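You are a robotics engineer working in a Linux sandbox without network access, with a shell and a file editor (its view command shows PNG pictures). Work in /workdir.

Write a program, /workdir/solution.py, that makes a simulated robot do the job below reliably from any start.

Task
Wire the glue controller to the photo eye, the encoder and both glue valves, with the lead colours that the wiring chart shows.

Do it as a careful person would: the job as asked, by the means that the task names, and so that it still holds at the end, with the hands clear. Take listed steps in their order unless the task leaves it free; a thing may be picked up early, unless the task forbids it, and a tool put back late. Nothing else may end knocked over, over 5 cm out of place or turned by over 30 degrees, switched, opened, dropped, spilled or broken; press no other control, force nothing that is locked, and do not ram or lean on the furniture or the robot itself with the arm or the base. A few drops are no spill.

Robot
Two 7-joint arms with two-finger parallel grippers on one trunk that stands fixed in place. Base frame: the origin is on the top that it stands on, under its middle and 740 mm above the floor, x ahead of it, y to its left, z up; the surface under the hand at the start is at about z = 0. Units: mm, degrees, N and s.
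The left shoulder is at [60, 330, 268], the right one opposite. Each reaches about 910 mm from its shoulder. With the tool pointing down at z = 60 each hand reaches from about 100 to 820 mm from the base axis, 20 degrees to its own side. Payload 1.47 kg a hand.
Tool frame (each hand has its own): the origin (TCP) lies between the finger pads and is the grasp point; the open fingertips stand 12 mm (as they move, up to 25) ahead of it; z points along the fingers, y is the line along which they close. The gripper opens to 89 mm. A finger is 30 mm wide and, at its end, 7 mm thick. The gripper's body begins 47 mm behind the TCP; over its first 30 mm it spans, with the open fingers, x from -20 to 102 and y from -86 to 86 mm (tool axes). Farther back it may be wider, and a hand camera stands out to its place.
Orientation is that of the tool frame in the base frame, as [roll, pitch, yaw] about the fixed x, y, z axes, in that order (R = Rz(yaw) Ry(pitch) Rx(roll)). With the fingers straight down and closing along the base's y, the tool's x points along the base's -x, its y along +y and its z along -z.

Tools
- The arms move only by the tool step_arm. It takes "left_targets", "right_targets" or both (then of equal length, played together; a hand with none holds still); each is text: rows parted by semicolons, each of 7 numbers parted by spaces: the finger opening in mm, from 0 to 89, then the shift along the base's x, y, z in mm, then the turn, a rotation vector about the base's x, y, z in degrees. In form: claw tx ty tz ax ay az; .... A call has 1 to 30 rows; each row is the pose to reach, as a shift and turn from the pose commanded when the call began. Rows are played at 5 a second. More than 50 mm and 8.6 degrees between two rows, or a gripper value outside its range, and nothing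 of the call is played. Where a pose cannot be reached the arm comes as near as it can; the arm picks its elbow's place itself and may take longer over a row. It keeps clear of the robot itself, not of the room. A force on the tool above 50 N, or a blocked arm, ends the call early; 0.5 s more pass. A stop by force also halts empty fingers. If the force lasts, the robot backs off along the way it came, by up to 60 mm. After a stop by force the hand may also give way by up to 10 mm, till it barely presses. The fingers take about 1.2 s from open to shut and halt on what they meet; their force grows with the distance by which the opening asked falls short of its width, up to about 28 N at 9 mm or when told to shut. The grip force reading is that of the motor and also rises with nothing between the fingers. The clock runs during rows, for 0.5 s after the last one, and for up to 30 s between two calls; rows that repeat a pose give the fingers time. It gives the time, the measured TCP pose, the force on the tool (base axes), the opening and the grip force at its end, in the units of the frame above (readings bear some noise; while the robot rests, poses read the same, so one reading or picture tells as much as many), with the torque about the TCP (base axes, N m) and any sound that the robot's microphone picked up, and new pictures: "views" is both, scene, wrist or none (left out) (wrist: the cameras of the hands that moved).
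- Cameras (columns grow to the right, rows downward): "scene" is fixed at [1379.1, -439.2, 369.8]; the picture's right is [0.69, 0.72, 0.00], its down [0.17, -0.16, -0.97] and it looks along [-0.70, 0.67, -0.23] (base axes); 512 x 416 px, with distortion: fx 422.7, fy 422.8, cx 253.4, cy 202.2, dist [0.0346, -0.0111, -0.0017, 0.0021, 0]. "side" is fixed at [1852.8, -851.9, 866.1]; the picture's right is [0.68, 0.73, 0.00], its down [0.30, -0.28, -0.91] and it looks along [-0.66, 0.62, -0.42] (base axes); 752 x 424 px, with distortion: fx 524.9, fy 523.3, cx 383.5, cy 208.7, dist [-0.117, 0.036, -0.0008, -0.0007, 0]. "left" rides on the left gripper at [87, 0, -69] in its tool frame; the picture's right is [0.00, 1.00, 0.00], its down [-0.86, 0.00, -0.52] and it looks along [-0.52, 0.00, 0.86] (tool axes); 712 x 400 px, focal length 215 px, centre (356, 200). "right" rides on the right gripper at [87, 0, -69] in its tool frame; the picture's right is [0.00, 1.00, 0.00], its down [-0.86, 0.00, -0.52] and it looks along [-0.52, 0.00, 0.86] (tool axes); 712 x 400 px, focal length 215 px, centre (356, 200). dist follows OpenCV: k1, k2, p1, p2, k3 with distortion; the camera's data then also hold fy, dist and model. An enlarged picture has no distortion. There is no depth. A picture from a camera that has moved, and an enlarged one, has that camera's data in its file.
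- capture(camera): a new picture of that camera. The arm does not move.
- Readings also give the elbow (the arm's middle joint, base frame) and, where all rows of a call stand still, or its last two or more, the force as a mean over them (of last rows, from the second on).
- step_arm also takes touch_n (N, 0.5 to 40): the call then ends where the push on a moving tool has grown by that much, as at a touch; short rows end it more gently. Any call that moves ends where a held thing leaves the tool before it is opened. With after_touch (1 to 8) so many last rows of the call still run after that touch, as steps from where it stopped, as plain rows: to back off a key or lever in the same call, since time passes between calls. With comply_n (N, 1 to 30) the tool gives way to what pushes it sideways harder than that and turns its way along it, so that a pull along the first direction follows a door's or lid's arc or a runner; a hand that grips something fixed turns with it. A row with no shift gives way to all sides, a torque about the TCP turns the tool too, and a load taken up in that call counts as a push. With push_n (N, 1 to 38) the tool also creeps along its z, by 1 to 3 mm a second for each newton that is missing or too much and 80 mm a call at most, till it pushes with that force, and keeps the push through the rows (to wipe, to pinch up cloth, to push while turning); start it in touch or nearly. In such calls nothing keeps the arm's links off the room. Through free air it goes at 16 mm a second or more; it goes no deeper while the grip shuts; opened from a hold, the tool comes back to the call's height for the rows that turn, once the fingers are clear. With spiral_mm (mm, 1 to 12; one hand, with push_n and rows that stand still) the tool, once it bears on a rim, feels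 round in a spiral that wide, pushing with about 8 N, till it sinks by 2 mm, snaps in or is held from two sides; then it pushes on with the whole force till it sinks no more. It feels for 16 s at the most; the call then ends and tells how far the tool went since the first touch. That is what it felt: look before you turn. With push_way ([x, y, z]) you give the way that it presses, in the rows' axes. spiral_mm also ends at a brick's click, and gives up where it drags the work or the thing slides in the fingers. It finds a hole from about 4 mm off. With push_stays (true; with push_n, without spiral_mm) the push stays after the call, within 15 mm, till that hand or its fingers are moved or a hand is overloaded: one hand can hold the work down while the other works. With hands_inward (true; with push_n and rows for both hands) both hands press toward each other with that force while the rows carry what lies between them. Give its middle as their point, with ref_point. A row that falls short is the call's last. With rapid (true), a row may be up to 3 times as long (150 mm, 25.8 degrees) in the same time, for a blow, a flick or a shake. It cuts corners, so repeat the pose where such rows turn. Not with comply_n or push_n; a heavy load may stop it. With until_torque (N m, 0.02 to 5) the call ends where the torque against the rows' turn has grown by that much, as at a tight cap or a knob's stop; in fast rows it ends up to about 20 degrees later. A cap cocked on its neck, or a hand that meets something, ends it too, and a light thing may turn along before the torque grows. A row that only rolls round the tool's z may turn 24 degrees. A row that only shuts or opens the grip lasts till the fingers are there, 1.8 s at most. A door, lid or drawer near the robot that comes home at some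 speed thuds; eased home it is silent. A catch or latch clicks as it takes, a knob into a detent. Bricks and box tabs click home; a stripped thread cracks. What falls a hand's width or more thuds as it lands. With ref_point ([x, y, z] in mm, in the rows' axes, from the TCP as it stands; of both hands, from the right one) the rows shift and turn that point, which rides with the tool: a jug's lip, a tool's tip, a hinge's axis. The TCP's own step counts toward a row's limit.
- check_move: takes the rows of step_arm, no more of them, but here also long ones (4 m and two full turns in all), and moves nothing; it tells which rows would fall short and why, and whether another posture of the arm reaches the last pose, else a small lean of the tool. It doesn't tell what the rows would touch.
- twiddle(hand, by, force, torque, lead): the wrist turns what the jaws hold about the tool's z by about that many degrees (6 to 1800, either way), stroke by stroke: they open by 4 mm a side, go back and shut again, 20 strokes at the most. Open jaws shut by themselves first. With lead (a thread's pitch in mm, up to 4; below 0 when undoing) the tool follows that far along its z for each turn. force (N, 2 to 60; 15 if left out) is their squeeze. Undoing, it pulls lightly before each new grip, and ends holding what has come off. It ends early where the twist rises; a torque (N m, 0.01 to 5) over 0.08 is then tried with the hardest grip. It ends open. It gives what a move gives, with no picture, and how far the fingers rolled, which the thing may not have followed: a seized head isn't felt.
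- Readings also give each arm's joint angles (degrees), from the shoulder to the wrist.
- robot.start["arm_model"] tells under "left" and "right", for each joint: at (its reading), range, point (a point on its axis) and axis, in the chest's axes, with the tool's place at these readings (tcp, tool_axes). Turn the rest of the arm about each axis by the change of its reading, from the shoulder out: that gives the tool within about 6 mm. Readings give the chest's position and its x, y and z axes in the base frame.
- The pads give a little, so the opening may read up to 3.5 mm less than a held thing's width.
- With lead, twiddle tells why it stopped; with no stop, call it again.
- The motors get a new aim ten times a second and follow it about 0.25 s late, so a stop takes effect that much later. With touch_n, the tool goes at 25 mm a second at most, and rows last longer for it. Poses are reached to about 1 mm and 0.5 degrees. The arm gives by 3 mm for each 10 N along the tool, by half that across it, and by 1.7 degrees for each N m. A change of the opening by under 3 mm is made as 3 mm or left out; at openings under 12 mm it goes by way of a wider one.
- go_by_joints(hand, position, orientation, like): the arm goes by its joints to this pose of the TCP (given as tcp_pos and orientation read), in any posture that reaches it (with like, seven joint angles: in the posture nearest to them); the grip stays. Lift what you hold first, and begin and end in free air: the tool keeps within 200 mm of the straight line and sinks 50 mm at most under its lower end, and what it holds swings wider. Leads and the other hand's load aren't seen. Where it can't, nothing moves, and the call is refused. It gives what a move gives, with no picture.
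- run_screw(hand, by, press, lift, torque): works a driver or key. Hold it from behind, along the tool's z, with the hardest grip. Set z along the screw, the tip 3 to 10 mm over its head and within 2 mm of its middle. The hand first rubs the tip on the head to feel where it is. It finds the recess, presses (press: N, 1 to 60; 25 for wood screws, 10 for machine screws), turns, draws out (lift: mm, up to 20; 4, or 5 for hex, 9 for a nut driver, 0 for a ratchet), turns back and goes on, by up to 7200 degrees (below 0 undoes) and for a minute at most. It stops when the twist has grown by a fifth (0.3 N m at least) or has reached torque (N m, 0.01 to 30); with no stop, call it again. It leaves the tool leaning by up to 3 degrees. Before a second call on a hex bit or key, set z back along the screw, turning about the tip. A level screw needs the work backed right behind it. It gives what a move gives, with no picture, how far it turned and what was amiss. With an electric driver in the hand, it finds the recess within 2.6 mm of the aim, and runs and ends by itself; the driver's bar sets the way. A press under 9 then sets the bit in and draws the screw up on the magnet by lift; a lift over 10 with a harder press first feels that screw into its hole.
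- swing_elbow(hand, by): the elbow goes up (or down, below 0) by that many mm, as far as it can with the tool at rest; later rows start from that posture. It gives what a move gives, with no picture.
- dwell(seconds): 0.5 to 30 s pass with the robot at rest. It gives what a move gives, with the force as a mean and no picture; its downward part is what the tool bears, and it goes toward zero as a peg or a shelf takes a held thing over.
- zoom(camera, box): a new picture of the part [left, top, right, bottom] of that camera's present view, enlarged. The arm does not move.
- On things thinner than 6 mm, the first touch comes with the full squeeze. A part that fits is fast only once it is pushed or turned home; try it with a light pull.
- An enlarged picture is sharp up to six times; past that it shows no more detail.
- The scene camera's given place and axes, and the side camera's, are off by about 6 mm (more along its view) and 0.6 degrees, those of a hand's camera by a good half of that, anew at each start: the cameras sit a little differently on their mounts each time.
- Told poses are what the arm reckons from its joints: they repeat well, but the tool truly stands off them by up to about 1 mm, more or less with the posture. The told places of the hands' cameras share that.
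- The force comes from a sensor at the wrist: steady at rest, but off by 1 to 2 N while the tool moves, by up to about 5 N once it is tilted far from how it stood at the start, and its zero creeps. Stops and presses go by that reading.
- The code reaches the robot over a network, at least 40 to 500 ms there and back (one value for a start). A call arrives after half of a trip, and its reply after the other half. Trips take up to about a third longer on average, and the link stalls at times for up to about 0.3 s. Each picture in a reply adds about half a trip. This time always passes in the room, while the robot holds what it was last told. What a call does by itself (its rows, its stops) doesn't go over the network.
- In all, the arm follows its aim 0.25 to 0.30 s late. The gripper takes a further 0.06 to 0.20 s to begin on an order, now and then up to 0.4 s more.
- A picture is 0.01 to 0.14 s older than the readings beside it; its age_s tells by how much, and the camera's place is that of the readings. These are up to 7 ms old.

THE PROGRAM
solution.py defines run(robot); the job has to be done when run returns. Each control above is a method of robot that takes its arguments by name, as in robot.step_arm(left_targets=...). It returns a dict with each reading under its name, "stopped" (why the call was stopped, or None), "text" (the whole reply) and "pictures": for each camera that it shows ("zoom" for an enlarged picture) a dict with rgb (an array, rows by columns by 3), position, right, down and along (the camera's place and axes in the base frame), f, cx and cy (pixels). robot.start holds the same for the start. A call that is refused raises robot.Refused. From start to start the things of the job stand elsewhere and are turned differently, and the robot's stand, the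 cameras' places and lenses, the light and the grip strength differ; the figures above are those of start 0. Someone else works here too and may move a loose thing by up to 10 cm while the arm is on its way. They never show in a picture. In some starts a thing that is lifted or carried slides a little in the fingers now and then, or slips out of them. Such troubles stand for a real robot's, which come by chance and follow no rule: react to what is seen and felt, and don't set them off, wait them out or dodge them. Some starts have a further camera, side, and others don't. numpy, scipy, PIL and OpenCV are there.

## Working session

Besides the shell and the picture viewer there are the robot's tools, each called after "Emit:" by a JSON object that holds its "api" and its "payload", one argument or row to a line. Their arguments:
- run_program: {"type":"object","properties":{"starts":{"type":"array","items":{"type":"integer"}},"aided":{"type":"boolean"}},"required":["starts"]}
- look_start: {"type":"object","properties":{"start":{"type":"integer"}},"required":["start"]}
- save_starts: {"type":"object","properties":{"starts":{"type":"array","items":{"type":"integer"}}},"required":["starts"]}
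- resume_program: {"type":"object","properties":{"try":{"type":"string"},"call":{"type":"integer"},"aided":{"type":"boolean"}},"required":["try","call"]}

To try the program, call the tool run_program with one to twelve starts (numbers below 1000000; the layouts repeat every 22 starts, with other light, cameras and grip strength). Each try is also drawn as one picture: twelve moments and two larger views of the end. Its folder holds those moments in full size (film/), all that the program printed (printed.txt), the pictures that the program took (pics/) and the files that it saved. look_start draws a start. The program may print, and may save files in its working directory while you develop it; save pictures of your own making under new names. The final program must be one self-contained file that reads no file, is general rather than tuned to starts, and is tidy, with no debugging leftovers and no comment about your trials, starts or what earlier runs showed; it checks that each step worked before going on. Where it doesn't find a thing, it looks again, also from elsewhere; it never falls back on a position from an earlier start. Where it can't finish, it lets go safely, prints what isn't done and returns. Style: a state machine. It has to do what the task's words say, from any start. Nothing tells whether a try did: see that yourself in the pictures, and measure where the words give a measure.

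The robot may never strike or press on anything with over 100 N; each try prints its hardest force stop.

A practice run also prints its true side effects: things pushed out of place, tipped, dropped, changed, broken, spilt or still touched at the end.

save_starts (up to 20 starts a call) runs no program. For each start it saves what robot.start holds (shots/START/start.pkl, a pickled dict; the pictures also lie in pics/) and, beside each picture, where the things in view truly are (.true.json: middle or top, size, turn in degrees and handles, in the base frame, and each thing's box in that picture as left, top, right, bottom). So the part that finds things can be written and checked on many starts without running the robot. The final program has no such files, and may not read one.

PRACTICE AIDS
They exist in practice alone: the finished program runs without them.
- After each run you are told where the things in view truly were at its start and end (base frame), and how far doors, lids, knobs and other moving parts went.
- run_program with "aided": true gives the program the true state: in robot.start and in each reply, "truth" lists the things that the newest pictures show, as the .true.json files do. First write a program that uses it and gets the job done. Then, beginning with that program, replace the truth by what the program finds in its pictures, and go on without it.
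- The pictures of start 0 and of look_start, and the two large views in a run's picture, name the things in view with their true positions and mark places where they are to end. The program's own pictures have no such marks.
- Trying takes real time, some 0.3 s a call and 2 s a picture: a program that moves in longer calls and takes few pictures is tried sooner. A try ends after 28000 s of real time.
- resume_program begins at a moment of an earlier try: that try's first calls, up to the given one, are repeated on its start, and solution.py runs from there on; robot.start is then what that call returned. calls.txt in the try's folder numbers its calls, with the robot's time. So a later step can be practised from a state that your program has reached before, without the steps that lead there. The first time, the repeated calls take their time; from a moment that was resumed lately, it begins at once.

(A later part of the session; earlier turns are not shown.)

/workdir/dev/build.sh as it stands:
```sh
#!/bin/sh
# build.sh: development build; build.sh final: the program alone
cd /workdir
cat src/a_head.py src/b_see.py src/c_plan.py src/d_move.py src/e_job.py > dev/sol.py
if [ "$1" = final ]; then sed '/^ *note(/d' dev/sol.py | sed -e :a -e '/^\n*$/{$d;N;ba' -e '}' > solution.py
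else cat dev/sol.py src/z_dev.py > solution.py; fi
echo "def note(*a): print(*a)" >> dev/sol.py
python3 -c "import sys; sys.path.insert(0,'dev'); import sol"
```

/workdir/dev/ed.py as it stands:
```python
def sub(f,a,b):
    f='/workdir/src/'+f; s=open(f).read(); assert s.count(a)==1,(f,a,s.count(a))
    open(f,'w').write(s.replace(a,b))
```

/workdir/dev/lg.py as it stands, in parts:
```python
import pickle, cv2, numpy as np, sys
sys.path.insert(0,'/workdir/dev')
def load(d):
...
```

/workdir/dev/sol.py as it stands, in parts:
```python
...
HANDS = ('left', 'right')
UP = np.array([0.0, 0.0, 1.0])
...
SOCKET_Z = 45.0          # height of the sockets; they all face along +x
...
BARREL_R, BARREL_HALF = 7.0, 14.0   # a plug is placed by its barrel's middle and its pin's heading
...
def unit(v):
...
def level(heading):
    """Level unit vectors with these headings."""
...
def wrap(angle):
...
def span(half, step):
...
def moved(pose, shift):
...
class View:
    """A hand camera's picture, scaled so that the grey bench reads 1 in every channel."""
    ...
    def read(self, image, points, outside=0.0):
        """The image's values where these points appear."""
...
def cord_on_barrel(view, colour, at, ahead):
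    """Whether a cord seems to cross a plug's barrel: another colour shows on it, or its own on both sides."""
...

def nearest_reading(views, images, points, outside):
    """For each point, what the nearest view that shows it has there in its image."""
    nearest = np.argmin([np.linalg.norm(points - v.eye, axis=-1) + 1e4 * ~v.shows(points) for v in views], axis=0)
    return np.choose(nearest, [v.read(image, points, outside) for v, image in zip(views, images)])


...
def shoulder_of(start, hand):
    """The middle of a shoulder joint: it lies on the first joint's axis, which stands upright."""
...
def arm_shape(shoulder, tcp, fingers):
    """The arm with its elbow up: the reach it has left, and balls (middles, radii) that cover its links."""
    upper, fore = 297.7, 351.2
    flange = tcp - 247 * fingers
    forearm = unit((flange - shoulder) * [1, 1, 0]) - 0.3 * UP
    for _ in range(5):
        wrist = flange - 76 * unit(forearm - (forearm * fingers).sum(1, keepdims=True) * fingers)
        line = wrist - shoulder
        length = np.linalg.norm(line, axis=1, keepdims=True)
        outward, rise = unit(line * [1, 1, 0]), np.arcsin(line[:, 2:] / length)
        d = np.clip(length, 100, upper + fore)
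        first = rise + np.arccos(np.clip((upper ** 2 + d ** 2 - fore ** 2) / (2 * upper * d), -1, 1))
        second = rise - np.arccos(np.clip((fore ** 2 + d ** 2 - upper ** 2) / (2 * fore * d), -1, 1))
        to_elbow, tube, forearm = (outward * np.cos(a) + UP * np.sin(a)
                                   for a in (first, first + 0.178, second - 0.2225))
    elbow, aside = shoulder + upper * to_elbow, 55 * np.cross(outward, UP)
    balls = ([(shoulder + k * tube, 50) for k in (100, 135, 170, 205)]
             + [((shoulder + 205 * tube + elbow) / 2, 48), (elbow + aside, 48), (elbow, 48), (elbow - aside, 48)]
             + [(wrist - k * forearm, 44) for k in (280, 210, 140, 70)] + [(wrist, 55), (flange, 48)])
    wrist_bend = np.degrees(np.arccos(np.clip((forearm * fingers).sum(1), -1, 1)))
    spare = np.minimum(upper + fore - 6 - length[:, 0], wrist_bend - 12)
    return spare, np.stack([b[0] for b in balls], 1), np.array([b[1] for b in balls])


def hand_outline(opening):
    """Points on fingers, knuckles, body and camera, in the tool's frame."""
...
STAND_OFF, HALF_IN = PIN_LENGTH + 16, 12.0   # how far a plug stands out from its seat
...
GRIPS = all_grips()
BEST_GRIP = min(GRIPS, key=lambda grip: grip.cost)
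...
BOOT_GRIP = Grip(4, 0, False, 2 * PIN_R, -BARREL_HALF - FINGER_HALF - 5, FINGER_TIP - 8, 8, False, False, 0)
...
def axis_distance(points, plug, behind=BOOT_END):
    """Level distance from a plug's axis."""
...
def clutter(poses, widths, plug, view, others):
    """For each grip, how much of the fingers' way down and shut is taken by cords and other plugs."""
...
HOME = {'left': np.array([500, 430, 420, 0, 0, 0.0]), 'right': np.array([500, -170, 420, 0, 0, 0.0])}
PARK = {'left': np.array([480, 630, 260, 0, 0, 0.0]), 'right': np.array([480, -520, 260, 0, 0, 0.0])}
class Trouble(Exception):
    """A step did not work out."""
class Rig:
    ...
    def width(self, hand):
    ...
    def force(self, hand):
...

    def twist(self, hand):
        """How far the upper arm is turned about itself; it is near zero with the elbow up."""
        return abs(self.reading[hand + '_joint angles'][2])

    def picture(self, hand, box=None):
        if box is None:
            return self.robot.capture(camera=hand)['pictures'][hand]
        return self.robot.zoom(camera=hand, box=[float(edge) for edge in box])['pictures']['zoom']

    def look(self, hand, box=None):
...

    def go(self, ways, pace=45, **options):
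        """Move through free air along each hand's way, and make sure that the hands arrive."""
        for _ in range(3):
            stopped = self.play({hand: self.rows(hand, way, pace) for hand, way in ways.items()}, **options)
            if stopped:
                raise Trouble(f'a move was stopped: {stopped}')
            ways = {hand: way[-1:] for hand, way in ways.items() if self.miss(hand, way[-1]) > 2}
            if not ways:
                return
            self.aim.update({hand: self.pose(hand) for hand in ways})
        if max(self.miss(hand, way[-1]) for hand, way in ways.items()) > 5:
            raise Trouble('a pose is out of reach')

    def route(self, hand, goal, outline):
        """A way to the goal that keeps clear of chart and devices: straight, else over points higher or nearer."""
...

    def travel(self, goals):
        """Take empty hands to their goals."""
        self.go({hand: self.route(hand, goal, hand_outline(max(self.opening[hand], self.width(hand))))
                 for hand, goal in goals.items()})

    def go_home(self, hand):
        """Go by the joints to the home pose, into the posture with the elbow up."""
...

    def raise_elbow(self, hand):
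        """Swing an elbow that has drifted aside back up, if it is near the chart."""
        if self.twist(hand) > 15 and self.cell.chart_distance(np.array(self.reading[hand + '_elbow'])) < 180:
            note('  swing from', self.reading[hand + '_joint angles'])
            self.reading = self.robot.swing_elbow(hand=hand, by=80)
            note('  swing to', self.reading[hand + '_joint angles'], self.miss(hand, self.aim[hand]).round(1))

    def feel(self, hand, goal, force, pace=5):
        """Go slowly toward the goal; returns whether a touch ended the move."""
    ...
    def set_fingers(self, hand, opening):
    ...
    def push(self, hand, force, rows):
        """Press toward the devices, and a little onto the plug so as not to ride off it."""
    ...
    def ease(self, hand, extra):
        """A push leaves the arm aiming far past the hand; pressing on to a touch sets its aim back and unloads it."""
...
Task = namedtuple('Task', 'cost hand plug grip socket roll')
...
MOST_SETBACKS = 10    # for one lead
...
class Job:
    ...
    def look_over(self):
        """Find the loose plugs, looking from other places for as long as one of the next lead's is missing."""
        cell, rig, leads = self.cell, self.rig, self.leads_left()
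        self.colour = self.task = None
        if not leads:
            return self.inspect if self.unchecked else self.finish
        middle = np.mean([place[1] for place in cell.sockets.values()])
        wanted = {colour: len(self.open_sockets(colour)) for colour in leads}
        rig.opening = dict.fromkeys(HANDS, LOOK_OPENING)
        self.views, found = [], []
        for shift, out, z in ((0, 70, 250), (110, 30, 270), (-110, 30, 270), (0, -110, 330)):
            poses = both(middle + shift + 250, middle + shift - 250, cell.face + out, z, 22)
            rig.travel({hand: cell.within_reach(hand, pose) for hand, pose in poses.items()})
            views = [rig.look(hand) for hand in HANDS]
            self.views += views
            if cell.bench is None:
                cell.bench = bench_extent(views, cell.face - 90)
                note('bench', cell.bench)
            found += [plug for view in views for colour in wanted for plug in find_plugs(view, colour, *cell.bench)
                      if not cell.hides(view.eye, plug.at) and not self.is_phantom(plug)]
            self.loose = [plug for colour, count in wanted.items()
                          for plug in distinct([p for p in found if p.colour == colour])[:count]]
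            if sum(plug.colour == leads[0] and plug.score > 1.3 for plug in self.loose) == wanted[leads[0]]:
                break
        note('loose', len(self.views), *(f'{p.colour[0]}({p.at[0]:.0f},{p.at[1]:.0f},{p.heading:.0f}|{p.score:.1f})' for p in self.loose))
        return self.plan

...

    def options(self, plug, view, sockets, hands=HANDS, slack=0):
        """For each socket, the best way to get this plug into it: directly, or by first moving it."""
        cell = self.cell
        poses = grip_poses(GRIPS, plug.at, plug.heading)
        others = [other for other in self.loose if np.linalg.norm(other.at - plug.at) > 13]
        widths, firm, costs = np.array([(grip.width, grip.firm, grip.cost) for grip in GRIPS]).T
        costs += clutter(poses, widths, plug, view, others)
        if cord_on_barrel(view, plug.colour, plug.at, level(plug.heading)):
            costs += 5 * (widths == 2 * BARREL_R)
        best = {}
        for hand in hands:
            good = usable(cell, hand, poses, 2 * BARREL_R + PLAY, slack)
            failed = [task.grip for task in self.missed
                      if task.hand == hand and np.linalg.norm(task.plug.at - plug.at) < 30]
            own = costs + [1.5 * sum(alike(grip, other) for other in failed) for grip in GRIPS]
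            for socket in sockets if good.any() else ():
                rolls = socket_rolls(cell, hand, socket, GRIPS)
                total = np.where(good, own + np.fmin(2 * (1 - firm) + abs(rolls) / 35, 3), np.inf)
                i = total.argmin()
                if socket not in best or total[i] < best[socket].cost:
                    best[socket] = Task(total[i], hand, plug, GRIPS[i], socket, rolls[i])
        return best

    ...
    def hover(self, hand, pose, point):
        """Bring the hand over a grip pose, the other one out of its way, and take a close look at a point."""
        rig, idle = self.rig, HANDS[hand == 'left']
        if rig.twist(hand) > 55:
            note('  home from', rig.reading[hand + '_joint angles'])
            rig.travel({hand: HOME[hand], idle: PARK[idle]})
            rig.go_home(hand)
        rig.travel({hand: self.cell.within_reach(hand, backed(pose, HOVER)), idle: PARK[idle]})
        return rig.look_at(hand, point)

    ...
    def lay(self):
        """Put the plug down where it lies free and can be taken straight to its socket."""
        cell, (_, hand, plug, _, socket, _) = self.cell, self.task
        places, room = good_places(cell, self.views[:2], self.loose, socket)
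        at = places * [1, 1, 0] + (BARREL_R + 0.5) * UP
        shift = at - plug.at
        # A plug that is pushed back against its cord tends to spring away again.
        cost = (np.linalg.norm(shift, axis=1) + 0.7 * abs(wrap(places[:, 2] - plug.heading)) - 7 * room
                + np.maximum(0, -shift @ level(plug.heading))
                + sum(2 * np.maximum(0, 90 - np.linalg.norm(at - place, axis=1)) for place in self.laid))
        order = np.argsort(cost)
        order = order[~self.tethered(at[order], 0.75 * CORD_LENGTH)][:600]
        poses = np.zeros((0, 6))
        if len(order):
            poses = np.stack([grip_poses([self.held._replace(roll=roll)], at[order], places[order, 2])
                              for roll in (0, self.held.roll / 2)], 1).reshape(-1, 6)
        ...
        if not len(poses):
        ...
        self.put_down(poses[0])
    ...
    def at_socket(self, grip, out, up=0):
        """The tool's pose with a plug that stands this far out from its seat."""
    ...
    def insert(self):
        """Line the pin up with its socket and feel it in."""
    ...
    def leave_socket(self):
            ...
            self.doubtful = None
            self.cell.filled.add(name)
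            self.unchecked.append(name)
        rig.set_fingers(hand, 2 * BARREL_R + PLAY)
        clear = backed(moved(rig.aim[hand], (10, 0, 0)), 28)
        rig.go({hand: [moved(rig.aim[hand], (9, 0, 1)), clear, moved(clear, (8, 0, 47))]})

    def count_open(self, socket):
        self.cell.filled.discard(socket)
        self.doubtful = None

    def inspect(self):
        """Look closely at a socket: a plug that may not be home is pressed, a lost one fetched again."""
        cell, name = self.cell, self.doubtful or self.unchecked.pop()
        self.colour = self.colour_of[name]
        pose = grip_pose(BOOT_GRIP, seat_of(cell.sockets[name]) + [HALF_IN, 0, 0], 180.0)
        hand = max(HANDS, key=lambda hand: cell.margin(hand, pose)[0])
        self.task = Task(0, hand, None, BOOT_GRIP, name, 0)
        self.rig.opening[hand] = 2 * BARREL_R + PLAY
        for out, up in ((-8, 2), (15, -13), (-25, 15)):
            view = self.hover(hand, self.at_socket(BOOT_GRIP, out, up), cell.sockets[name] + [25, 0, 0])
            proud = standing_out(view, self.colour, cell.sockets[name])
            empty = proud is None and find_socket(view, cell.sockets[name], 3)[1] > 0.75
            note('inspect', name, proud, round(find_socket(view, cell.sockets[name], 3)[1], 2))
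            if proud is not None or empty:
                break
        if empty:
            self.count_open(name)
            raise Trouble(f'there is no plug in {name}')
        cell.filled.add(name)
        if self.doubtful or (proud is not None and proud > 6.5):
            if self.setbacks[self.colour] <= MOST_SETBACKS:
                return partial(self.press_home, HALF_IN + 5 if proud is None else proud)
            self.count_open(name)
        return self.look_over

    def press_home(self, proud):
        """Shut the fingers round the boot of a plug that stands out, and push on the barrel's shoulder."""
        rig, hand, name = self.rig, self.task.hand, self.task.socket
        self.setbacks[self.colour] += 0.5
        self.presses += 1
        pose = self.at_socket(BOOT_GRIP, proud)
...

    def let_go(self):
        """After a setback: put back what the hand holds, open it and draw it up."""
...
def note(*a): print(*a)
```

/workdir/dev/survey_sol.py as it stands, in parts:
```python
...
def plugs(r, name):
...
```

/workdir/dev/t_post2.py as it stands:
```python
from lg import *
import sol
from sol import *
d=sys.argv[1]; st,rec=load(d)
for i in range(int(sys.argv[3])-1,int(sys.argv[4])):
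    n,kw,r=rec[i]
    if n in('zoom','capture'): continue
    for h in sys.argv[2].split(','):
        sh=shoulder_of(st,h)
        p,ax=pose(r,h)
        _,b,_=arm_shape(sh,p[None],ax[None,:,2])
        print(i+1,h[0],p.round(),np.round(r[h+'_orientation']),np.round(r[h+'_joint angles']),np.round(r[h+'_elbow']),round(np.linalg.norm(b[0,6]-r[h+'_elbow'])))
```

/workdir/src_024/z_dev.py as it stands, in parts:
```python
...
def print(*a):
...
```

```bash
cd /workdir; cp -r src src_030; cd dev; cat > /tmp/e1.py <<'E'
import sys; sys.path.insert(0,'/workdir/dev')
from ed import sub
sub('c_plan.py', """    wrist_bend = np.degrees(np.arccos(np.clip((forearm * fingers).sum(1), -1, 1)))
    spare = np.minimum(upper + fore - 6 - length[:, 0], wrist_bend - 12)
""", """    # The fingers have to point below the line of the forearm, or the wrist flips over.
    wrist_bend = np.degrees(np.arcsin((np.cross(forearm, unit(aside)) * fingers).sum(1)))
    spare = np.minimum(upper + fore - 6 - length[:, 0], wrist_bend - 11)
""")
sub('d_move.py', """    def twist(self, hand):
        \"\"\"How far the upper arm is turned about itself; it is near zero with the elbow up.\"\"\"
        return abs(self.reading[hand + '_joint angles'][2])
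""", """    def twist(self, hand):
        \"\"\"How far the upper arm is turned about itself; it is near zero with the elbow up.\"\"\"
        return abs(self.reading[hand + '_joint angles'][2])

    def flipped(self, hand):
        \"\"\"Whether the wrist has turned over.\"\"\"
        roll, bend = self.reading[hand + '_joint angles'][4:6]
        return abs(roll) > 100 or bend < 0
""")
sub('d_move.py', """    def go(self, ways, pace=45, **options):""", """    def go(self, ways, pace=45, within=5, **options):""")
sub('d_move.py', """for hand, way in ways.items()) > 5:""", """for hand, way in ways.items()) > within:""")
sub('d_move.py', """    def travel(self, goals):
        \"\"\"Take empty hands to their goals.\"\"\"
        self.go({hand: self.route(hand, goal, hand_outline(max(self.opening[hand], self.width(hand))))
                 for hand, goal in goals.items()})
""", """    def travel(self, goals, within=5):
        \"\"\"Take empty hands to their goals.\"\"\"
        self.go({hand: self.route(hand, goal, hand_outline(max(self.opening[hand], self.width(hand))))
                 for hand, goal in goals.items()}, within=within)
""")
sub('d_move.py', """    def raise_elbow(self, hand):""", """    def straighten(self):
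        \"\"\"Bring an arm that has wound itself up back into the usual posture.\"\"\"
        for hand, other in (HANDS, HANDS[::-1]):
            if self.twist(hand) > 55 or self.flipped(hand):
                note('  home from', self.reading[hand + '_joint angles'])
                self.travel({hand: HOME[hand], other: PARK[other]}, within=150)
                self.go_home(hand)

    def raise_elbow(self, hand):""")
sub('e_job.py', """        if rig.twist(hand) > 55:
            note('  home from', rig.reading[hand + '_joint angles'])
            rig.travel({hand: HOME[hand], idle: PARK[idle]})
            rig.go_home(hand)
""", """        rig.straighten()
""")
sub('e_job.py', """        self.views, found = [], []
""", """        rig.straighten()
        self.views, found = [], []
""")
sub('e_job.py', """        others = [other for other in self.loose if np.linalg.norm(other.at - plug.at) > 13]
        widths, firm, costs = np.array([(grip.width, grip.firm, grip.cost) for grip in GRIPS]).T
        costs += clutter(poses, widths, plug, view, others)
        if cord_on_barrel(view, plug.colour, plug.at, level(plug.heading)):
            costs += 5 * (widths == 2 * BARREL_R)
        best = {}
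""", """        widths, firm, costs = np.array([(grip.width, grip.firm, grip.cost) for grip in GRIPS]).T
        crowding = clutter(poses, widths, plug, view, self.other_plugs(plug))
        if cord_on_barrel(view, plug.colour, plug.at, level(plug.heading)):
            crowding += 5 * (widths == 2 * BARREL_R)
        best = {}
""")
sub('e_job.py', """            own = costs + [1.5 *""", """            own = costs + crowding + [1.5 *""")
sub('e_job.py', """                    best[socket] = Task(total[i], hand, plug, GRIPS[i], socket, rolls[i])
""", """                    # A cord that may come along in the fingers has to be let fall before the plug goes home.
                    grip = GRIPS[i]._replace(firm=GRIPS[i].firm and crowding[i] < 3)
                    best[socket] = Task(total[i], hand, plug, grip, socket, rolls[i])
""")
sub('e_job.py', """    def options(self, plug,""", """    def other_plugs(self, plug):
        return [other for other in self.loose if np.linalg.norm(other.at - plug.at) > 13]

    def options(self, plug,""")
sub('e_job.py', """        shift = at - plug.at
        # A plug that is pushed back against its cord tends to spring away again.
        cost = (np.linalg.norm(shift, axis=1) + 0.7 * abs(wrap(places[:, 2] - plug.heading)) - 7 * room
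                + np.maximum(0, -shift @ level(plug.heading))
""", """        shift, bend = at - plug.at, at - 80 * level(places[:, 2])
        trail = np.vstack([np.linspace(at, bend, 8), np.linspace(bend, plug.at - 150 * level(plug.heading), 20)])
        # A plug that is pushed back against its cord tends to spring away, and its cord should not cover other plugs.
        cost = (np.linalg.norm(shift, axis=1) + 0.7 * abs(wrap(places[:, 2] - plug.heading)) - 7 * room
                + np.maximum(0, -shift @ level(plug.heading))
                + sum(4 * np.maximum(0, 30 - axis_distance(trail, other).min(0)) for other in self.other_plugs(plug))
""")
sub('b_see.py', """def nearest_reading(""", """def cord_on_rim(view, socket):
    \"\"\"Whether a cord is pinched at a socket: colour then crosses the plain rim that shows round its plug.\"\"\"
    outward = np.roll(level(90 + span(100, 8)), 1, axis=1)
    colour = view.saturation * np.minimum(3 * sum(view.tint.values()), 1)
    return (view.read(colour, socket + np.arange(6, 12.1, 0.25)[:, None, None] * outward).min(0) > 0.3).sum() > 1


def nearest_reading(""")
old=open('/workdir/src/e_job.py').read()
a=old.index("        cell.filled.add(name)\n        if self.doubtful or (proud"); b=old.index("    def let_go(self):")
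new='''        cell.filled.add(name)
        pinched = proud is not None and self.snags[name] < 3 and cord_on_rim(view, cell.sockets[name])
        if not (self.doubtful or pinched or (proud is not None and proud > 6.5)):
            return self.look_over
        if self.setbacks[self.colour] > MOST_SETBACKS:
            self.count_open(name)
            return self.look_over
        self.snags[name] += pinched
        stuck = pinched or (self.doubtful and self.presses > 1)
        return partial(self.unplug if stuck else self.press_home, HALF_IN + 5 if proud is None else proud)

    def grip_in_socket(self, grip, proud):
        """Shut the fingers on a plug that sticks in its socket."""
        rig, hand, name = self.rig, self.task.hand, self.task.socket
        self.setbacks[self.colour] += 0.5
        pose = self.at_socket(grip, proud)
        rig.go({hand: [moved(pose, 45 * UP), moved(pose, 22 * UP)]})
        rig.feel(hand, pose, 8)
        rig.set_fingers(hand, 0)
        note('  on plug', rig.width(hand), (rig.pose(hand) - pose).round(1)[:3])
        if rig.width(hand) < 1:
            self.count_open(name)
            raise Trouble(f'there is no plug in {name}')

    def press_home(self, proud):
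        """Take a plug that stands out by its boot, and push on the barrel's shoulder."""
        rig, hand = self.rig, self.task.hand
        self.grip_in_socket(BOOT_GRIP, proud)
        self.presses += 1
        rig.push(hand, 38, 11)
        note('  press', rig.snapped, rig.force(hand), rig.width(hand))
        rig.ease(hand, 1 if rig.snapped else 4)
        self.leave_socket()
        return self.inspect

    def unplug(self, proud):
        """Draw out a plug that pinches a cord or will not go home, and put it down to begin again."""
        rig, hand = self.rig, self.task.hand
        self.grip_in_socket(BEST_GRIP, proud + 2)
        self.doubtful, self.presses, rig.snapped = self.task.socket, 0, False
        if not rig.feel(hand, moved(rig.aim[hand], (STAND_OFF + 25, 0, 0)), 40, pace=4):
            rig.feel(hand, moved(rig.aim[hand], (0, 0, BARREL_R - SOCKET_Z)), 5)
        note('  unplugged', rig.width(hand), rig.force(hand), rig.snapped)
        self.leave_socket()
        return self.inspect

'''
open('/workdir/src/e_job.py','w').write(old[:a]+new+old[b:])
E
python3 /tmp/e1.py; cd ..; sh dev/build.sh; cd dev; cat > t_x.py <<'E'
from t_insp import *
from sol import *
for e in I:
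    if cord_on_rim(View(e['pic'],*e['C']),e['socket']): print(e['d'],e['i'],e['proud'])
st,rec=load('030_start59')
sh=shoulder_of(st,'left')
for i in (62,84,112,122,124,126):
    r=rec[i-1][2]; p,ax=pose(r,'left'); print(i,r['left_joint angles'],arm_shape(sh,p[None],ax[None,:,2])[0])
E
python3 t_x.py
```

```text
023_start46 231 None
023_start46 235 None
024_start45 99 4.800000000000104
024_start45 108 4.800000000000104
024_start45 287 4.400000000000105
030_start78 232 4.800000000000104
62 [-7.8, 6.2, 0.4, 113.7, 4.3, 38.2, -10.1] [27.041079]
84 [11.7, 43.5, -6.4, 74.2, -2.2, 85.7, 74.9] [57.44128805]
112 [-16.7, 26.3, -0.9, 109.8, 0.8, 43.2, -18.4] [32.16259264]
122 [2.7, -5.4, -15.3, 152.8, 139.3, 11.7, -106.6] [-21.4157757]
124 [1.8, 3.9, -13.9, 147.9, 168.9, 16.3, -148.4] [-26.89124841]
126 [1.7, 13.7, -13.1, 141.9, 167.6, 20.2, -145.3] [-30.30128252]
```

```bash
cd /workdir; sh dev/build.sh; python3 dev/mkres.py 030_start78 230 202 "c.filled=set(c.sockets); j.unchecked=['ENCODER']; state=j.inspect"; sed -n 228,232p runs/030_start78/calls.txt | cut -c1-150
```

```text
228 557.4 s zoom
229 560.2 s step_arm
230 560.7 s zoom
231 565.2 s step_arm
232 565.8 s zoom
```

Emit:
{"api": "resume_program", "payload": {
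  "try": "030_start78",
  "call": 230
}}

```text
start 78: the program ran to its end; ended at 707 s after 68 calls; force stops 0; side effects: none; picture: runs/031_start78/film.png
truly, at the start (base frame, mm): yellow lead middle [721.0, -109.0, 3.0]; yellow plug middle [674.0, 63.0, 7.0], turned 6.0 degrees; yellow plug middle [716.0, 77.0, 7.0], turned -10.0 degrees; green lead middle [613.0, 481.0, 4.0]; green plug middle [604.0, 293.0, 7.0], turned 13.0 degrees; green plug middle [657.0, 312.0, 7.0], turned -158.0 degrees; red lead middle [701.0, 497.0, 3.0]; red plug middle [741.0, 315.0, 7.0], turned -156.0 degrees; red plug middle [793.0, 335.0, 7.0], turned -154.0 degrees; blue lead middle [774.0, -133.0, 3.0]; blue plug middle [772.0, 53.0, 7.0], turned 174.0 degrees; blue plug middle [830.0, 45.0, 7.0], turned -14.0 degrees; wiring chart middle [297.0, 81.0, 133.0], turned 93.0 degrees
truly, at the end (base frame, mm): yellow lead middle [731.0, -21.0, 17.0]; yellow plug middle [569.0, -195.0, 45.0], turned 89.0 degrees; yellow plug middle [569.0, 123.0, 45.0], turned -82.0 degrees; green lead middle [691.0, 367.0, 22.0]; green plug middle [569.0, 231.0, 45.0], turned -94.0 degrees; green plug middle [569.0, 495.0, 45.0], turned 105.0 degrees; red lead middle [734.0, 221.0, 16.0]; red plug middle [569.0, 365.0, 45.0], turned 91.0 degrees; red plug middle [569.0, 69.0, 45.0], turned 94.0 degrees; blue lead middle [735.0, 21.0, 16.0]; blue plug middle [569.0, -65.0, 45.0], turned 89.0 degrees; blue plug middle [569.0, 177.0, 45.0], turned -89.0 degrees
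Setback: there is no plug in ENCODER
All four leads are plugged in.
```

```bash
cd /workdir; cat runs/031_start78/notes.txt; sh dev/build.sh; python3 dev/mkres.py 030_start78 103 103 "state=j.plan"
```

```text
[3] inspect ENCODER 4.800000000000104 0.21
[6]   on plug 14.0 [0.3 0.  0.2]
[8]   unplugged 13.7 [0.5 0.3 1.2] False
[12] inspect ENCODER None 0.91
[12] PRINT Setback: there is no plug in ENCODER
[16] loose 2 g(649,486,130|1.8)
[18] pick left green [646.5 486.    7. ] 130 ENCODER nan (4, 0, False, 6.4) 4.8
[20] pick left green [648.2 484.1   7. ] 129 ENCODER nan (4, 0, False, 6.4) 4.8
[24]   down False -0.0 [-0.1  0.2  0.2]
[25]   closed [-0.1  0.3  0.1] 5.9 [ 0.6 -0.3  0.4] DRAW
[31]   laid [655. 548.  27. -30.  -3.   2.]
[34] loose 2 g(676,530,106|1.8)
[36] pick left green [675.1 526.    7. ] 106 ENCODER 0.0 (4, 0, False, 14.0) 0.4
[40]   down False 0.3 [0.  0.2 0.1]
[41]   closed [-0.2  0.3  0.1] 14.0 [ 0.5 -0.7 -0.3] 
[44]   in hand [-1.5 -1. ]
[44]   socket [1.2 0. ] 0.82
[46]   felt 19.7 [ 3.2  1.5 -1.5]
[47]   pushed True -0.5 [28.4  0.4  1. ] 14.0 [-1.3 -0.3  1.1 -0.4  4.1  0.5]
[52] inspect ENCODER 1.600000000000115 0.24
[54] inspect TRIGGER 2.0000000000001137 -0.04
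[56] inspect VALVE A 1.600000000000115 0.08
[58] inspect GLUE 1 2.0000000000001137 0.16
[60] inspect GLUE 2 1.2000000000001165 0.06
[63] inspect PHOTO EYE 2.0000000000001137 0.0
[65] inspect SPEED 1.2000000000001165 0.29
[67] inspect VALVE B 2.4000000000001123 0.16
[68] PRINT All four leads are plugged in.
[68] real 231
```

Emit:
{"api": "resume_program", "payload": {
  "try": "030_start78",
  "call": 103
}}

```text
start 78: the program ran to its end; ended at 592 s after 143 calls; force stops 0; side effects: none; picture: runs/032_start78/film.png
truly, at the start (base frame, mm): yellow lead middle [721.0, -109.0, 3.0]; yellow plug middle [674.0, 63.0, 7.0], turned 6.0 degrees; yellow plug middle [716.0, 77.0, 7.0], turned -10.0 degrees; green lead middle [613.0, 481.0, 4.0]; green plug middle [604.0, 293.0, 7.0], turned 13.0 degrees; green plug middle [657.0, 312.0, 7.0], turned -158.0 degrees; red lead middle [701.0, 497.0, 3.0]; red plug middle [741.0, 315.0, 7.0], turned -156.0 degrees; red plug middle [793.0, 335.0, 7.0], turned -154.0 degrees; blue lead middle [774.0, -133.0, 3.0]; blue plug middle [772.0, 53.0, 7.0], turned 174.0 degrees; blue plug middle [830.0, 45.0, 7.0], turned -14.0 degrees; wiring chart middle [297.0, 81.0, 133.0], turned 93.0 degrees
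truly, at the end (base frame, mm): yellow lead middle [731.0, -22.0, 17.0]; yellow plug middle [569.0, -195.0, 45.0], turned 89.0 degrees; yellow plug middle [569.0, 123.0, 45.0], turned -82.0 degrees; green lead middle [679.0, 368.0, 26.0]; green plug middle [569.0, 231.0, 45.0], turned -93.0 degrees; green plug middle [569.0, 495.0, 45.0], turned -91.0 degrees; red lead middle [733.0, 234.0, 15.0]; red plug middle [569.0, 365.0, 45.0], turned 100.0 degrees; red plug middle [569.0, 69.0, 45.0], turned -92.0 degrees; blue lead middle [735.0, 21.0, 16.0]; blue plug middle [569.0, -65.0, 45.0], turned 89.0 degrees; blue plug middle [569.0, 177.0, 45.0], turned -89.0 degrees
All four leads are plugged in.
```

```bash
cd /workdir; head -22 runs/032_start78/notes.txt; sh dev/build.sh; python3 dev/mkres.py 030_start59 140 99 "c.filled={'PHOTO EYE','TRIGGER','ENCODER'}; state=j.look_over"
```

```text
[2] pick left green [652.  313.9   7. ] -109 ENCODER 0.0 (4, -8, False, 14.0) 4.7
[6]   down False 1.1 [-0.1  0.4  0.1]
[7]   closed [0.  0.3 0.1] 13.7 [ 0.8 -0.3 -0. ] 
[10]   in hand [-2.9 -0.8]
[10]   socket [ 1.9 -0.2] 0.82
[12]   felt 31.2 [ 0.3 -0.1 -1.3]
[13] STOPPED stopped in row 4 (left hand): it sank and bears again, or is held from two sides; the commanded pose is now the measured one
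[14]   in hand [0.5 0.5]
[14]   spiral 18.2 [ 0.2  0.1 -0.5] 13.7 [-0.9 -0.5  2.  -0.7  2.5  0.4]
[15]   half in 18.2 [0.8 0.4 0. ] 13.7
[15]   pushed False 18.2 [0.8 0.4 0. ] 13.7 [-1.1 -0.5  2.  -0.8  3.   0.5]
[19] inspect ENCODER 17.60000000000006 0.82
[22]   on plug 5.9 [-0.6  0.2 -0.5]
[23]   press True [31.3  0.   2. ] 7.6
[28] inspect ENCODER 1.600000000000115 0.25
[31] loose 2 r(738,325,-69|1.8) r(790,345,-68|1.8) b(776,59,83|1.8) b(832,38,81|1.8)
[33] pick left red [736.3 327.6   7. ] -69 VALVE A 0.0 (4, 0, False, 14.0) 0.4
[37]   down False -0.3 [-0.2  0.5  0.2]
[38]   closed [-0.1  0.4  0.2] 14.0 [ 0.  -0.3 -0. ] 
[41]   in hand [-2.1  0. ]
[41]   socket [ 0.7 -0.7] 0.86
[43]   felt 20.3 [ 4.6  1.2 -1.7]
```

Emit:
{"api": "resume_program", "payload": {
  "try": "030_start59",
  "call": 140
}}

```text
start 59: the program ran to its end; ended at 694 s after 192 calls; force stops 0; side effects: none; picture: runs/033_start59/film.png
truly, at the start (base frame, mm): yellow lead middle [674.0, -74.0, 3.0]; yellow plug middle [605.0, 99.0, 7.0], turned -135.0 degrees; yellow plug middle [660.0, 112.0, 7.0], turned 11.0 degrees; green lead middle [673.0, 483.0, 3.0]; green plug middle [575.0, 316.0, 7.0], turned -32.0 degrees; green plug middle [630.0, 311.0, 7.0], turned -16.0 degrees; red lead middle [689.0, 322.0, 3.0]; red plug middle [719.0, 139.0, 7.0], turned -159.0 degrees; red plug middle [773.0, 156.0, 7.0], turned -153.0 degrees; blue lead middle [831.0, -168.0, 3.0]; blue plug middle [762.0, 5.0, 7.0], turned 11.0 degrees; blue plug middle [816.0, 17.0, 7.0], turned -64.0 degrees; wiring chart middle [274.0, -26.0, 133.0], turned 89.0 degrees
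truly, at the end (base frame, mm): yellow lead middle [706.0, -37.0, 15.0]; yellow plug middle [569.0, 123.0, 45.0], turned -90.0 degrees; yellow plug middle [569.0, -195.0, 45.0], turned -83.0 degrees; green lead middle [573.0, 432.0, 21.0]; green plug middle [569.0, 231.0, 45.0], turned 90.0 degrees; green plug middle [569.0, 495.0, 45.0], turned 91.0 degrees; red lead middle [638.0, 275.0, 18.0]; red plug middle [569.0, 69.0, 45.0], turned 93.0 degrees; red plug middle [569.0, 365.0, 45.0], turned 94.0 degrees; blue lead middle [738.0, 31.0, 16.0]; blue plug middle [569.0, -65.0, 45.0], turned 89.0 degrees; blue plug middle [570.0, 177.0, 45.0], turned -91.0 degrees
Setback: a pose is out of reach
Setback: the fingers do not hold the lead as they should (0.0 mm)
All four leads are plugged in.
```

```bash
cd /workdir; head -60 runs/033_start59/notes.txt; cd dev; python3 t_post2.py 033_start59 left 1 30
```

```text
[0]   home from [137.6, -65.7, -83.4, 70.2, 99.4, -85.1, -149.0]
[3] PRINT Setback: a pose is out of reach
[3]   home from [150.1, -40.2, -129.3, 46.3, 148.3, -95.6, -175.1]
[13] loose 4 g(495,396,-136|1.5) r(717,151,-71|1.9) r(772,167,-72|1.8) b(770,-2,124|1.8) b(820,7,103|1.8)
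[15] pick left green [499.  401.6   7. ] -137 SPEED nan (-25, -8, False, 6.4) 7.3
[19]   down False 0.5 [-2.  -0.2  2.9]
[20]   closed [-2.  -1.3  6.6] 0.0 [ 0.4 -1.   2.3] 
[20] PRINT Setback: the fingers do not hold the lead as they should (0.0 mm)
[28] loose 4 g(498,394,-141|1.5) r(773,163,-72|1.8) r(718,151,-71|1.8) b(769,-2,124|1.8) b(820,7,104|1.8)
[31] pick right green [500.9 400.    7. ] -141 SPEED nan (-42, 0, False, 6.4) 7.4
[35]   down False 1.4 [ 1.1 -1.4  2.3]
[36]   closed [ 2.  -1.2  2.6] 6.4 [-1.4  0.8 -0.3] 
[38]   swing from [8.1, 70.1, 44.9, 63.8, -4.0, 35.9, -66.8]
[39]   swing to [20.6, 62.7, 21.8, 63.0, 28.5, 38.6, -82.5] 1.3
[44]   laid [653. 195.  29.  90.   0.  42.]
[47] loose 2 g(655,230,-85|1.8) r(718,151,-70|1.8) r(773,163,-71|1.8) b(820,8,104|1.8) b(769,-2,124|1.8)
[49] pick left green [651.4 232.4   7. ] -84 SPEED 0.0 (4, 0, False, 14.0) 0.4
[53]   down False 0.7 [-0.4  0.7  0.7]
[54]   closed [1.2 0.7 2.1] 13.6 [0.1 0.1 0.6] 
[57]   in hand [-1. -3.]
[57]   socket [-0.6 -0.4] 0.89
[59]   felt 19.8 [ 0.2  0.2 -1.5]
[60]   pushed True -2.5 [21.1 -0.3  1.3] 13.6 [-1.3 -0.1 -0.6  0.1  4.  -0. ]
[66] loose 2 r(772,163,-72|1.8) r(718,151,-72|1.8) b(820,8,103|1.8) b(770,-2,121|1.8)
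[68] pick left red [714.6 155.5   7. ] -70 GLUE 1 0.0 (4, 0, False, 14.0) 0.4
[72]   down False 0.4 [-0.2  0.5  0. ]
[73]   closed [-0.6  0.3  0.8] 14.0 [0.4 0.2 0.5] 
[76]   in hand [-0.9  0.2]
[76]   socket [-0.6 -0.4] 0.89
[78]   felt 18.8 [ 2.7  0.1 -1.5]
[79]   pushed True -3.0 [27.6 -0.6 -0.1] 14.0 [-1.4  0.4  0.5  0.5  4.2 -0.6]
[86] loose 2 r(779,156,-90|1.8) b(820,9,104|1.8) b(769,-2,124|1.8)
[88] pick left red [775.  160.4   7. ] -93 VALVE A 0.0 (4, 4, False, 14.0) 0.8
[93]   down False -1.1 [-1.5  0.4  2.6]
[94]   closed [-0.9  0.1  3.3] 14.0 [-0.9 -0.1  0.1] 
[97]   in hand [-2.4  0.8]
[97]   socket [-0.2 -0.2] 0.88
[99]   felt 18.7 [3.9 1.2 0.3]
[100]   pushed True -2.4 [28.  -0.1 -0.3] 14.0 [-1.8 -0.5  0.5 -0.2  5.   0.8]
[107] loose 2 b(769,-2,124|1.8) b(820,9,103|1.8)
[109] pick right blue [768.4  -2.8   7. ] 123 VALVE B 0.0 (4, -16, False, 14.0) 4.2
[117]   down False -0.4 [ 0.4 -0.8  2.4]
[118]   closed [ 0.7 -0.6  0.2] 13.6 [-0.1  0.8 -0.4] 
[121]   in hand [-2.4  0.8]
[121]   socket [-0.2 -0.5] 0.87
[123]   felt 19.2 [ 3.8 -1.1 -0.8]
[124]   half in 14.7 [ 5.7 -0.9 -1.5] 13.6
[124]   pushed False 14.7 [ 5.7 -0.9 -1.5] 13.6 [-0.3 -0.1  0.8  0.2  0.9 -0.2]
[129] inspect VALVE B 14.40000000000007 0.69
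[132]   on plug 6.0 [-0.   0.7  0.4]
[133]   press True [36.8  1.8 -0.9] 7.6
[138] inspect VALVE B 1.600000000000115 0.1
[141] loose 2 b(821,10,107|1.8)
[144] pick left blue [818.2   6.9   7. ] 106 GLUE 2 nan (-42, -8, False, 14.0) 6.9
[148]   down False -0.7 [-0.7  0.9  1.6]
[149]   closed [-0.6  0.5  1.6] 14.0 [ 0.2 -0.4 -0.4] 
[155]   laid [698. -22.  31. -90.   0. -42.]
[158] loose 2 b(691,-8,121|1.8)
[160] pick right blue [689.2 -10.2   7. ] 119 GLUE 2 -32.0 (4, 0, False, 14.0) 1.3
[164]   down False 0.2 [-0.1 -0.3  0.1]
1 l [552. 419. 355.] [-180.   -8.   -0.] [ 151.  -41. -130.   46.  148.  -95. -175.] [270. 401. 467.] 208
2 l [548. 420. 357.] [-180.   -8.   -0.] [ 150.  -40. -130.   47.  149.  -94. -175.] [265. 403. 471.] 205
3 l [545. 420. 359.] [-180.   -8.   -0.] [ 150.  -40. -129.   46.  148.  -96. -175.] [266. 402. 470.] 206
4 l [542. 420. 361.] [-180.   -8.   -0.] [ 149.  -39. -129.   48.  149.  -95. -175.] [262. 404. 474.] 205
5 l [539. 421. 363.] [-180.   -8.    0.] [ 148.  -39. -129.   48.  149.  -95. -174.] [260. 404. 476.] 204
6 l [537. 420. 364.] [-180.   -8.    0.] [ 148.  -38. -128.   50.  150.  -95. -174.] [256. 405. 479.] 202
7 l [500. 430. 420.] [180.   0.   0.] [-16.  -2.   3.  88.   0.  94. -13.] [100. 338. 563.] 1
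8 l [638. 400. 251.] [-180.  -22.    0.] [-13.   6.   5. 114.   4.  38. -10.] [143. 344. 554.] 3
11 l [598. 510. 270.] [-180.  -22.    0.] [-20.   3.  -0. 114.  11.  43. -27.] [124. 354. 558.] 0
14 l [454. 347. 106.] [-176.  -17.   43.] [-16.  -7.  19. 150. -26.  30.  68.] [ 77. 317. 565.] 12
16 l [463. 355.  71.] [-171.  -25.   40.] [-19.   1.  22. 148. -55.  29.  93.] [118. 330. 560.] 3
17 l [468. 365.  47.] [-171.  -25.   40.] [-20.   7.  20. 146. -64.  28.  99.] [145. 342. 553.] 12
18 l [473. 372.  33.] [-171.  -25.   40.] [-20.  10.  18. 145. -69.  27. 102.] [161. 349. 547.] 16
19 l [472. 372.  31.] [-171.  -25.   40.] [-20.  11.  18. 145. -70.  27. 103.] [163. 350. 547.] 17
20 l [473. 371.  32.] [-171.  -25.   40.] [-20.  11.  18. 145. -69.  27. 103.] [162. 350. 547.] 17
21 l [473. 371.  33.] [-171.  -25.   40.] [-20.  10.  18. 145. -69.  27. 102.] [162. 349. 547.] 16
22 l [458. 350.  84.] [-171.  -25.   40.] [-18.  -2.  22. 150. -50.  30.  89.] [102. 323. 563.] 4
23 l [638. 400. 251.] [-180.  -22.   -0.] [ -7.   6.  -1. 113.   5.  39. -11.] [143. 341. 554.] 0
26 l [597. 511. 270.] [-180.  -22.   -0.] [-15.   3.  -6. 114.  12.  43. -28.] [124. 353. 558.] 1
29 l [480. 630. 260.] [180.  -0.  -0.] [-23.   8. -14. 103.   2.  70. -37.] [138. 376. 552.] 8
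30 l [480. 630. 260.] [180.  -0.  -0.] [-23.   8. -14. 103.   2.  70. -37.] [138. 376. 552.] 8
```

View /workdir/runs/033_start59/film.png

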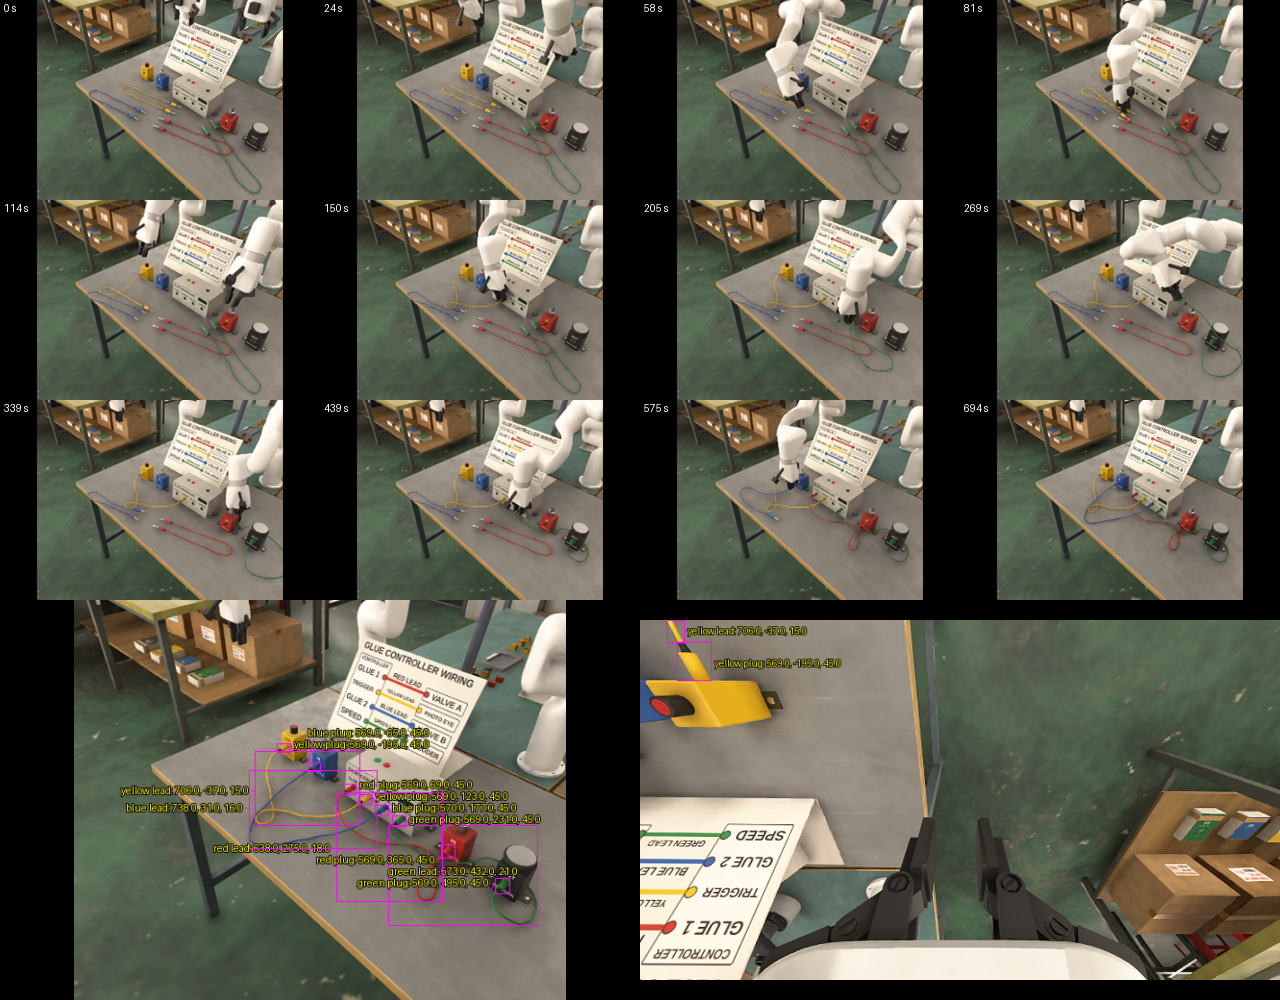

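```bash
cd /workdir/dev; python3 - <<'E'
from ed import sub
sub('d_move.py', """                self.travel({hand: HOME[hand], other: PARK[other]}, within=150)
""", """                self.travel({other: PARK[other]}, within=150)
                self.travel({hand: HOME[hand]}, within=150)
""")
E
cd ..; sh dev/build.sh
```

```text
(no output)
```

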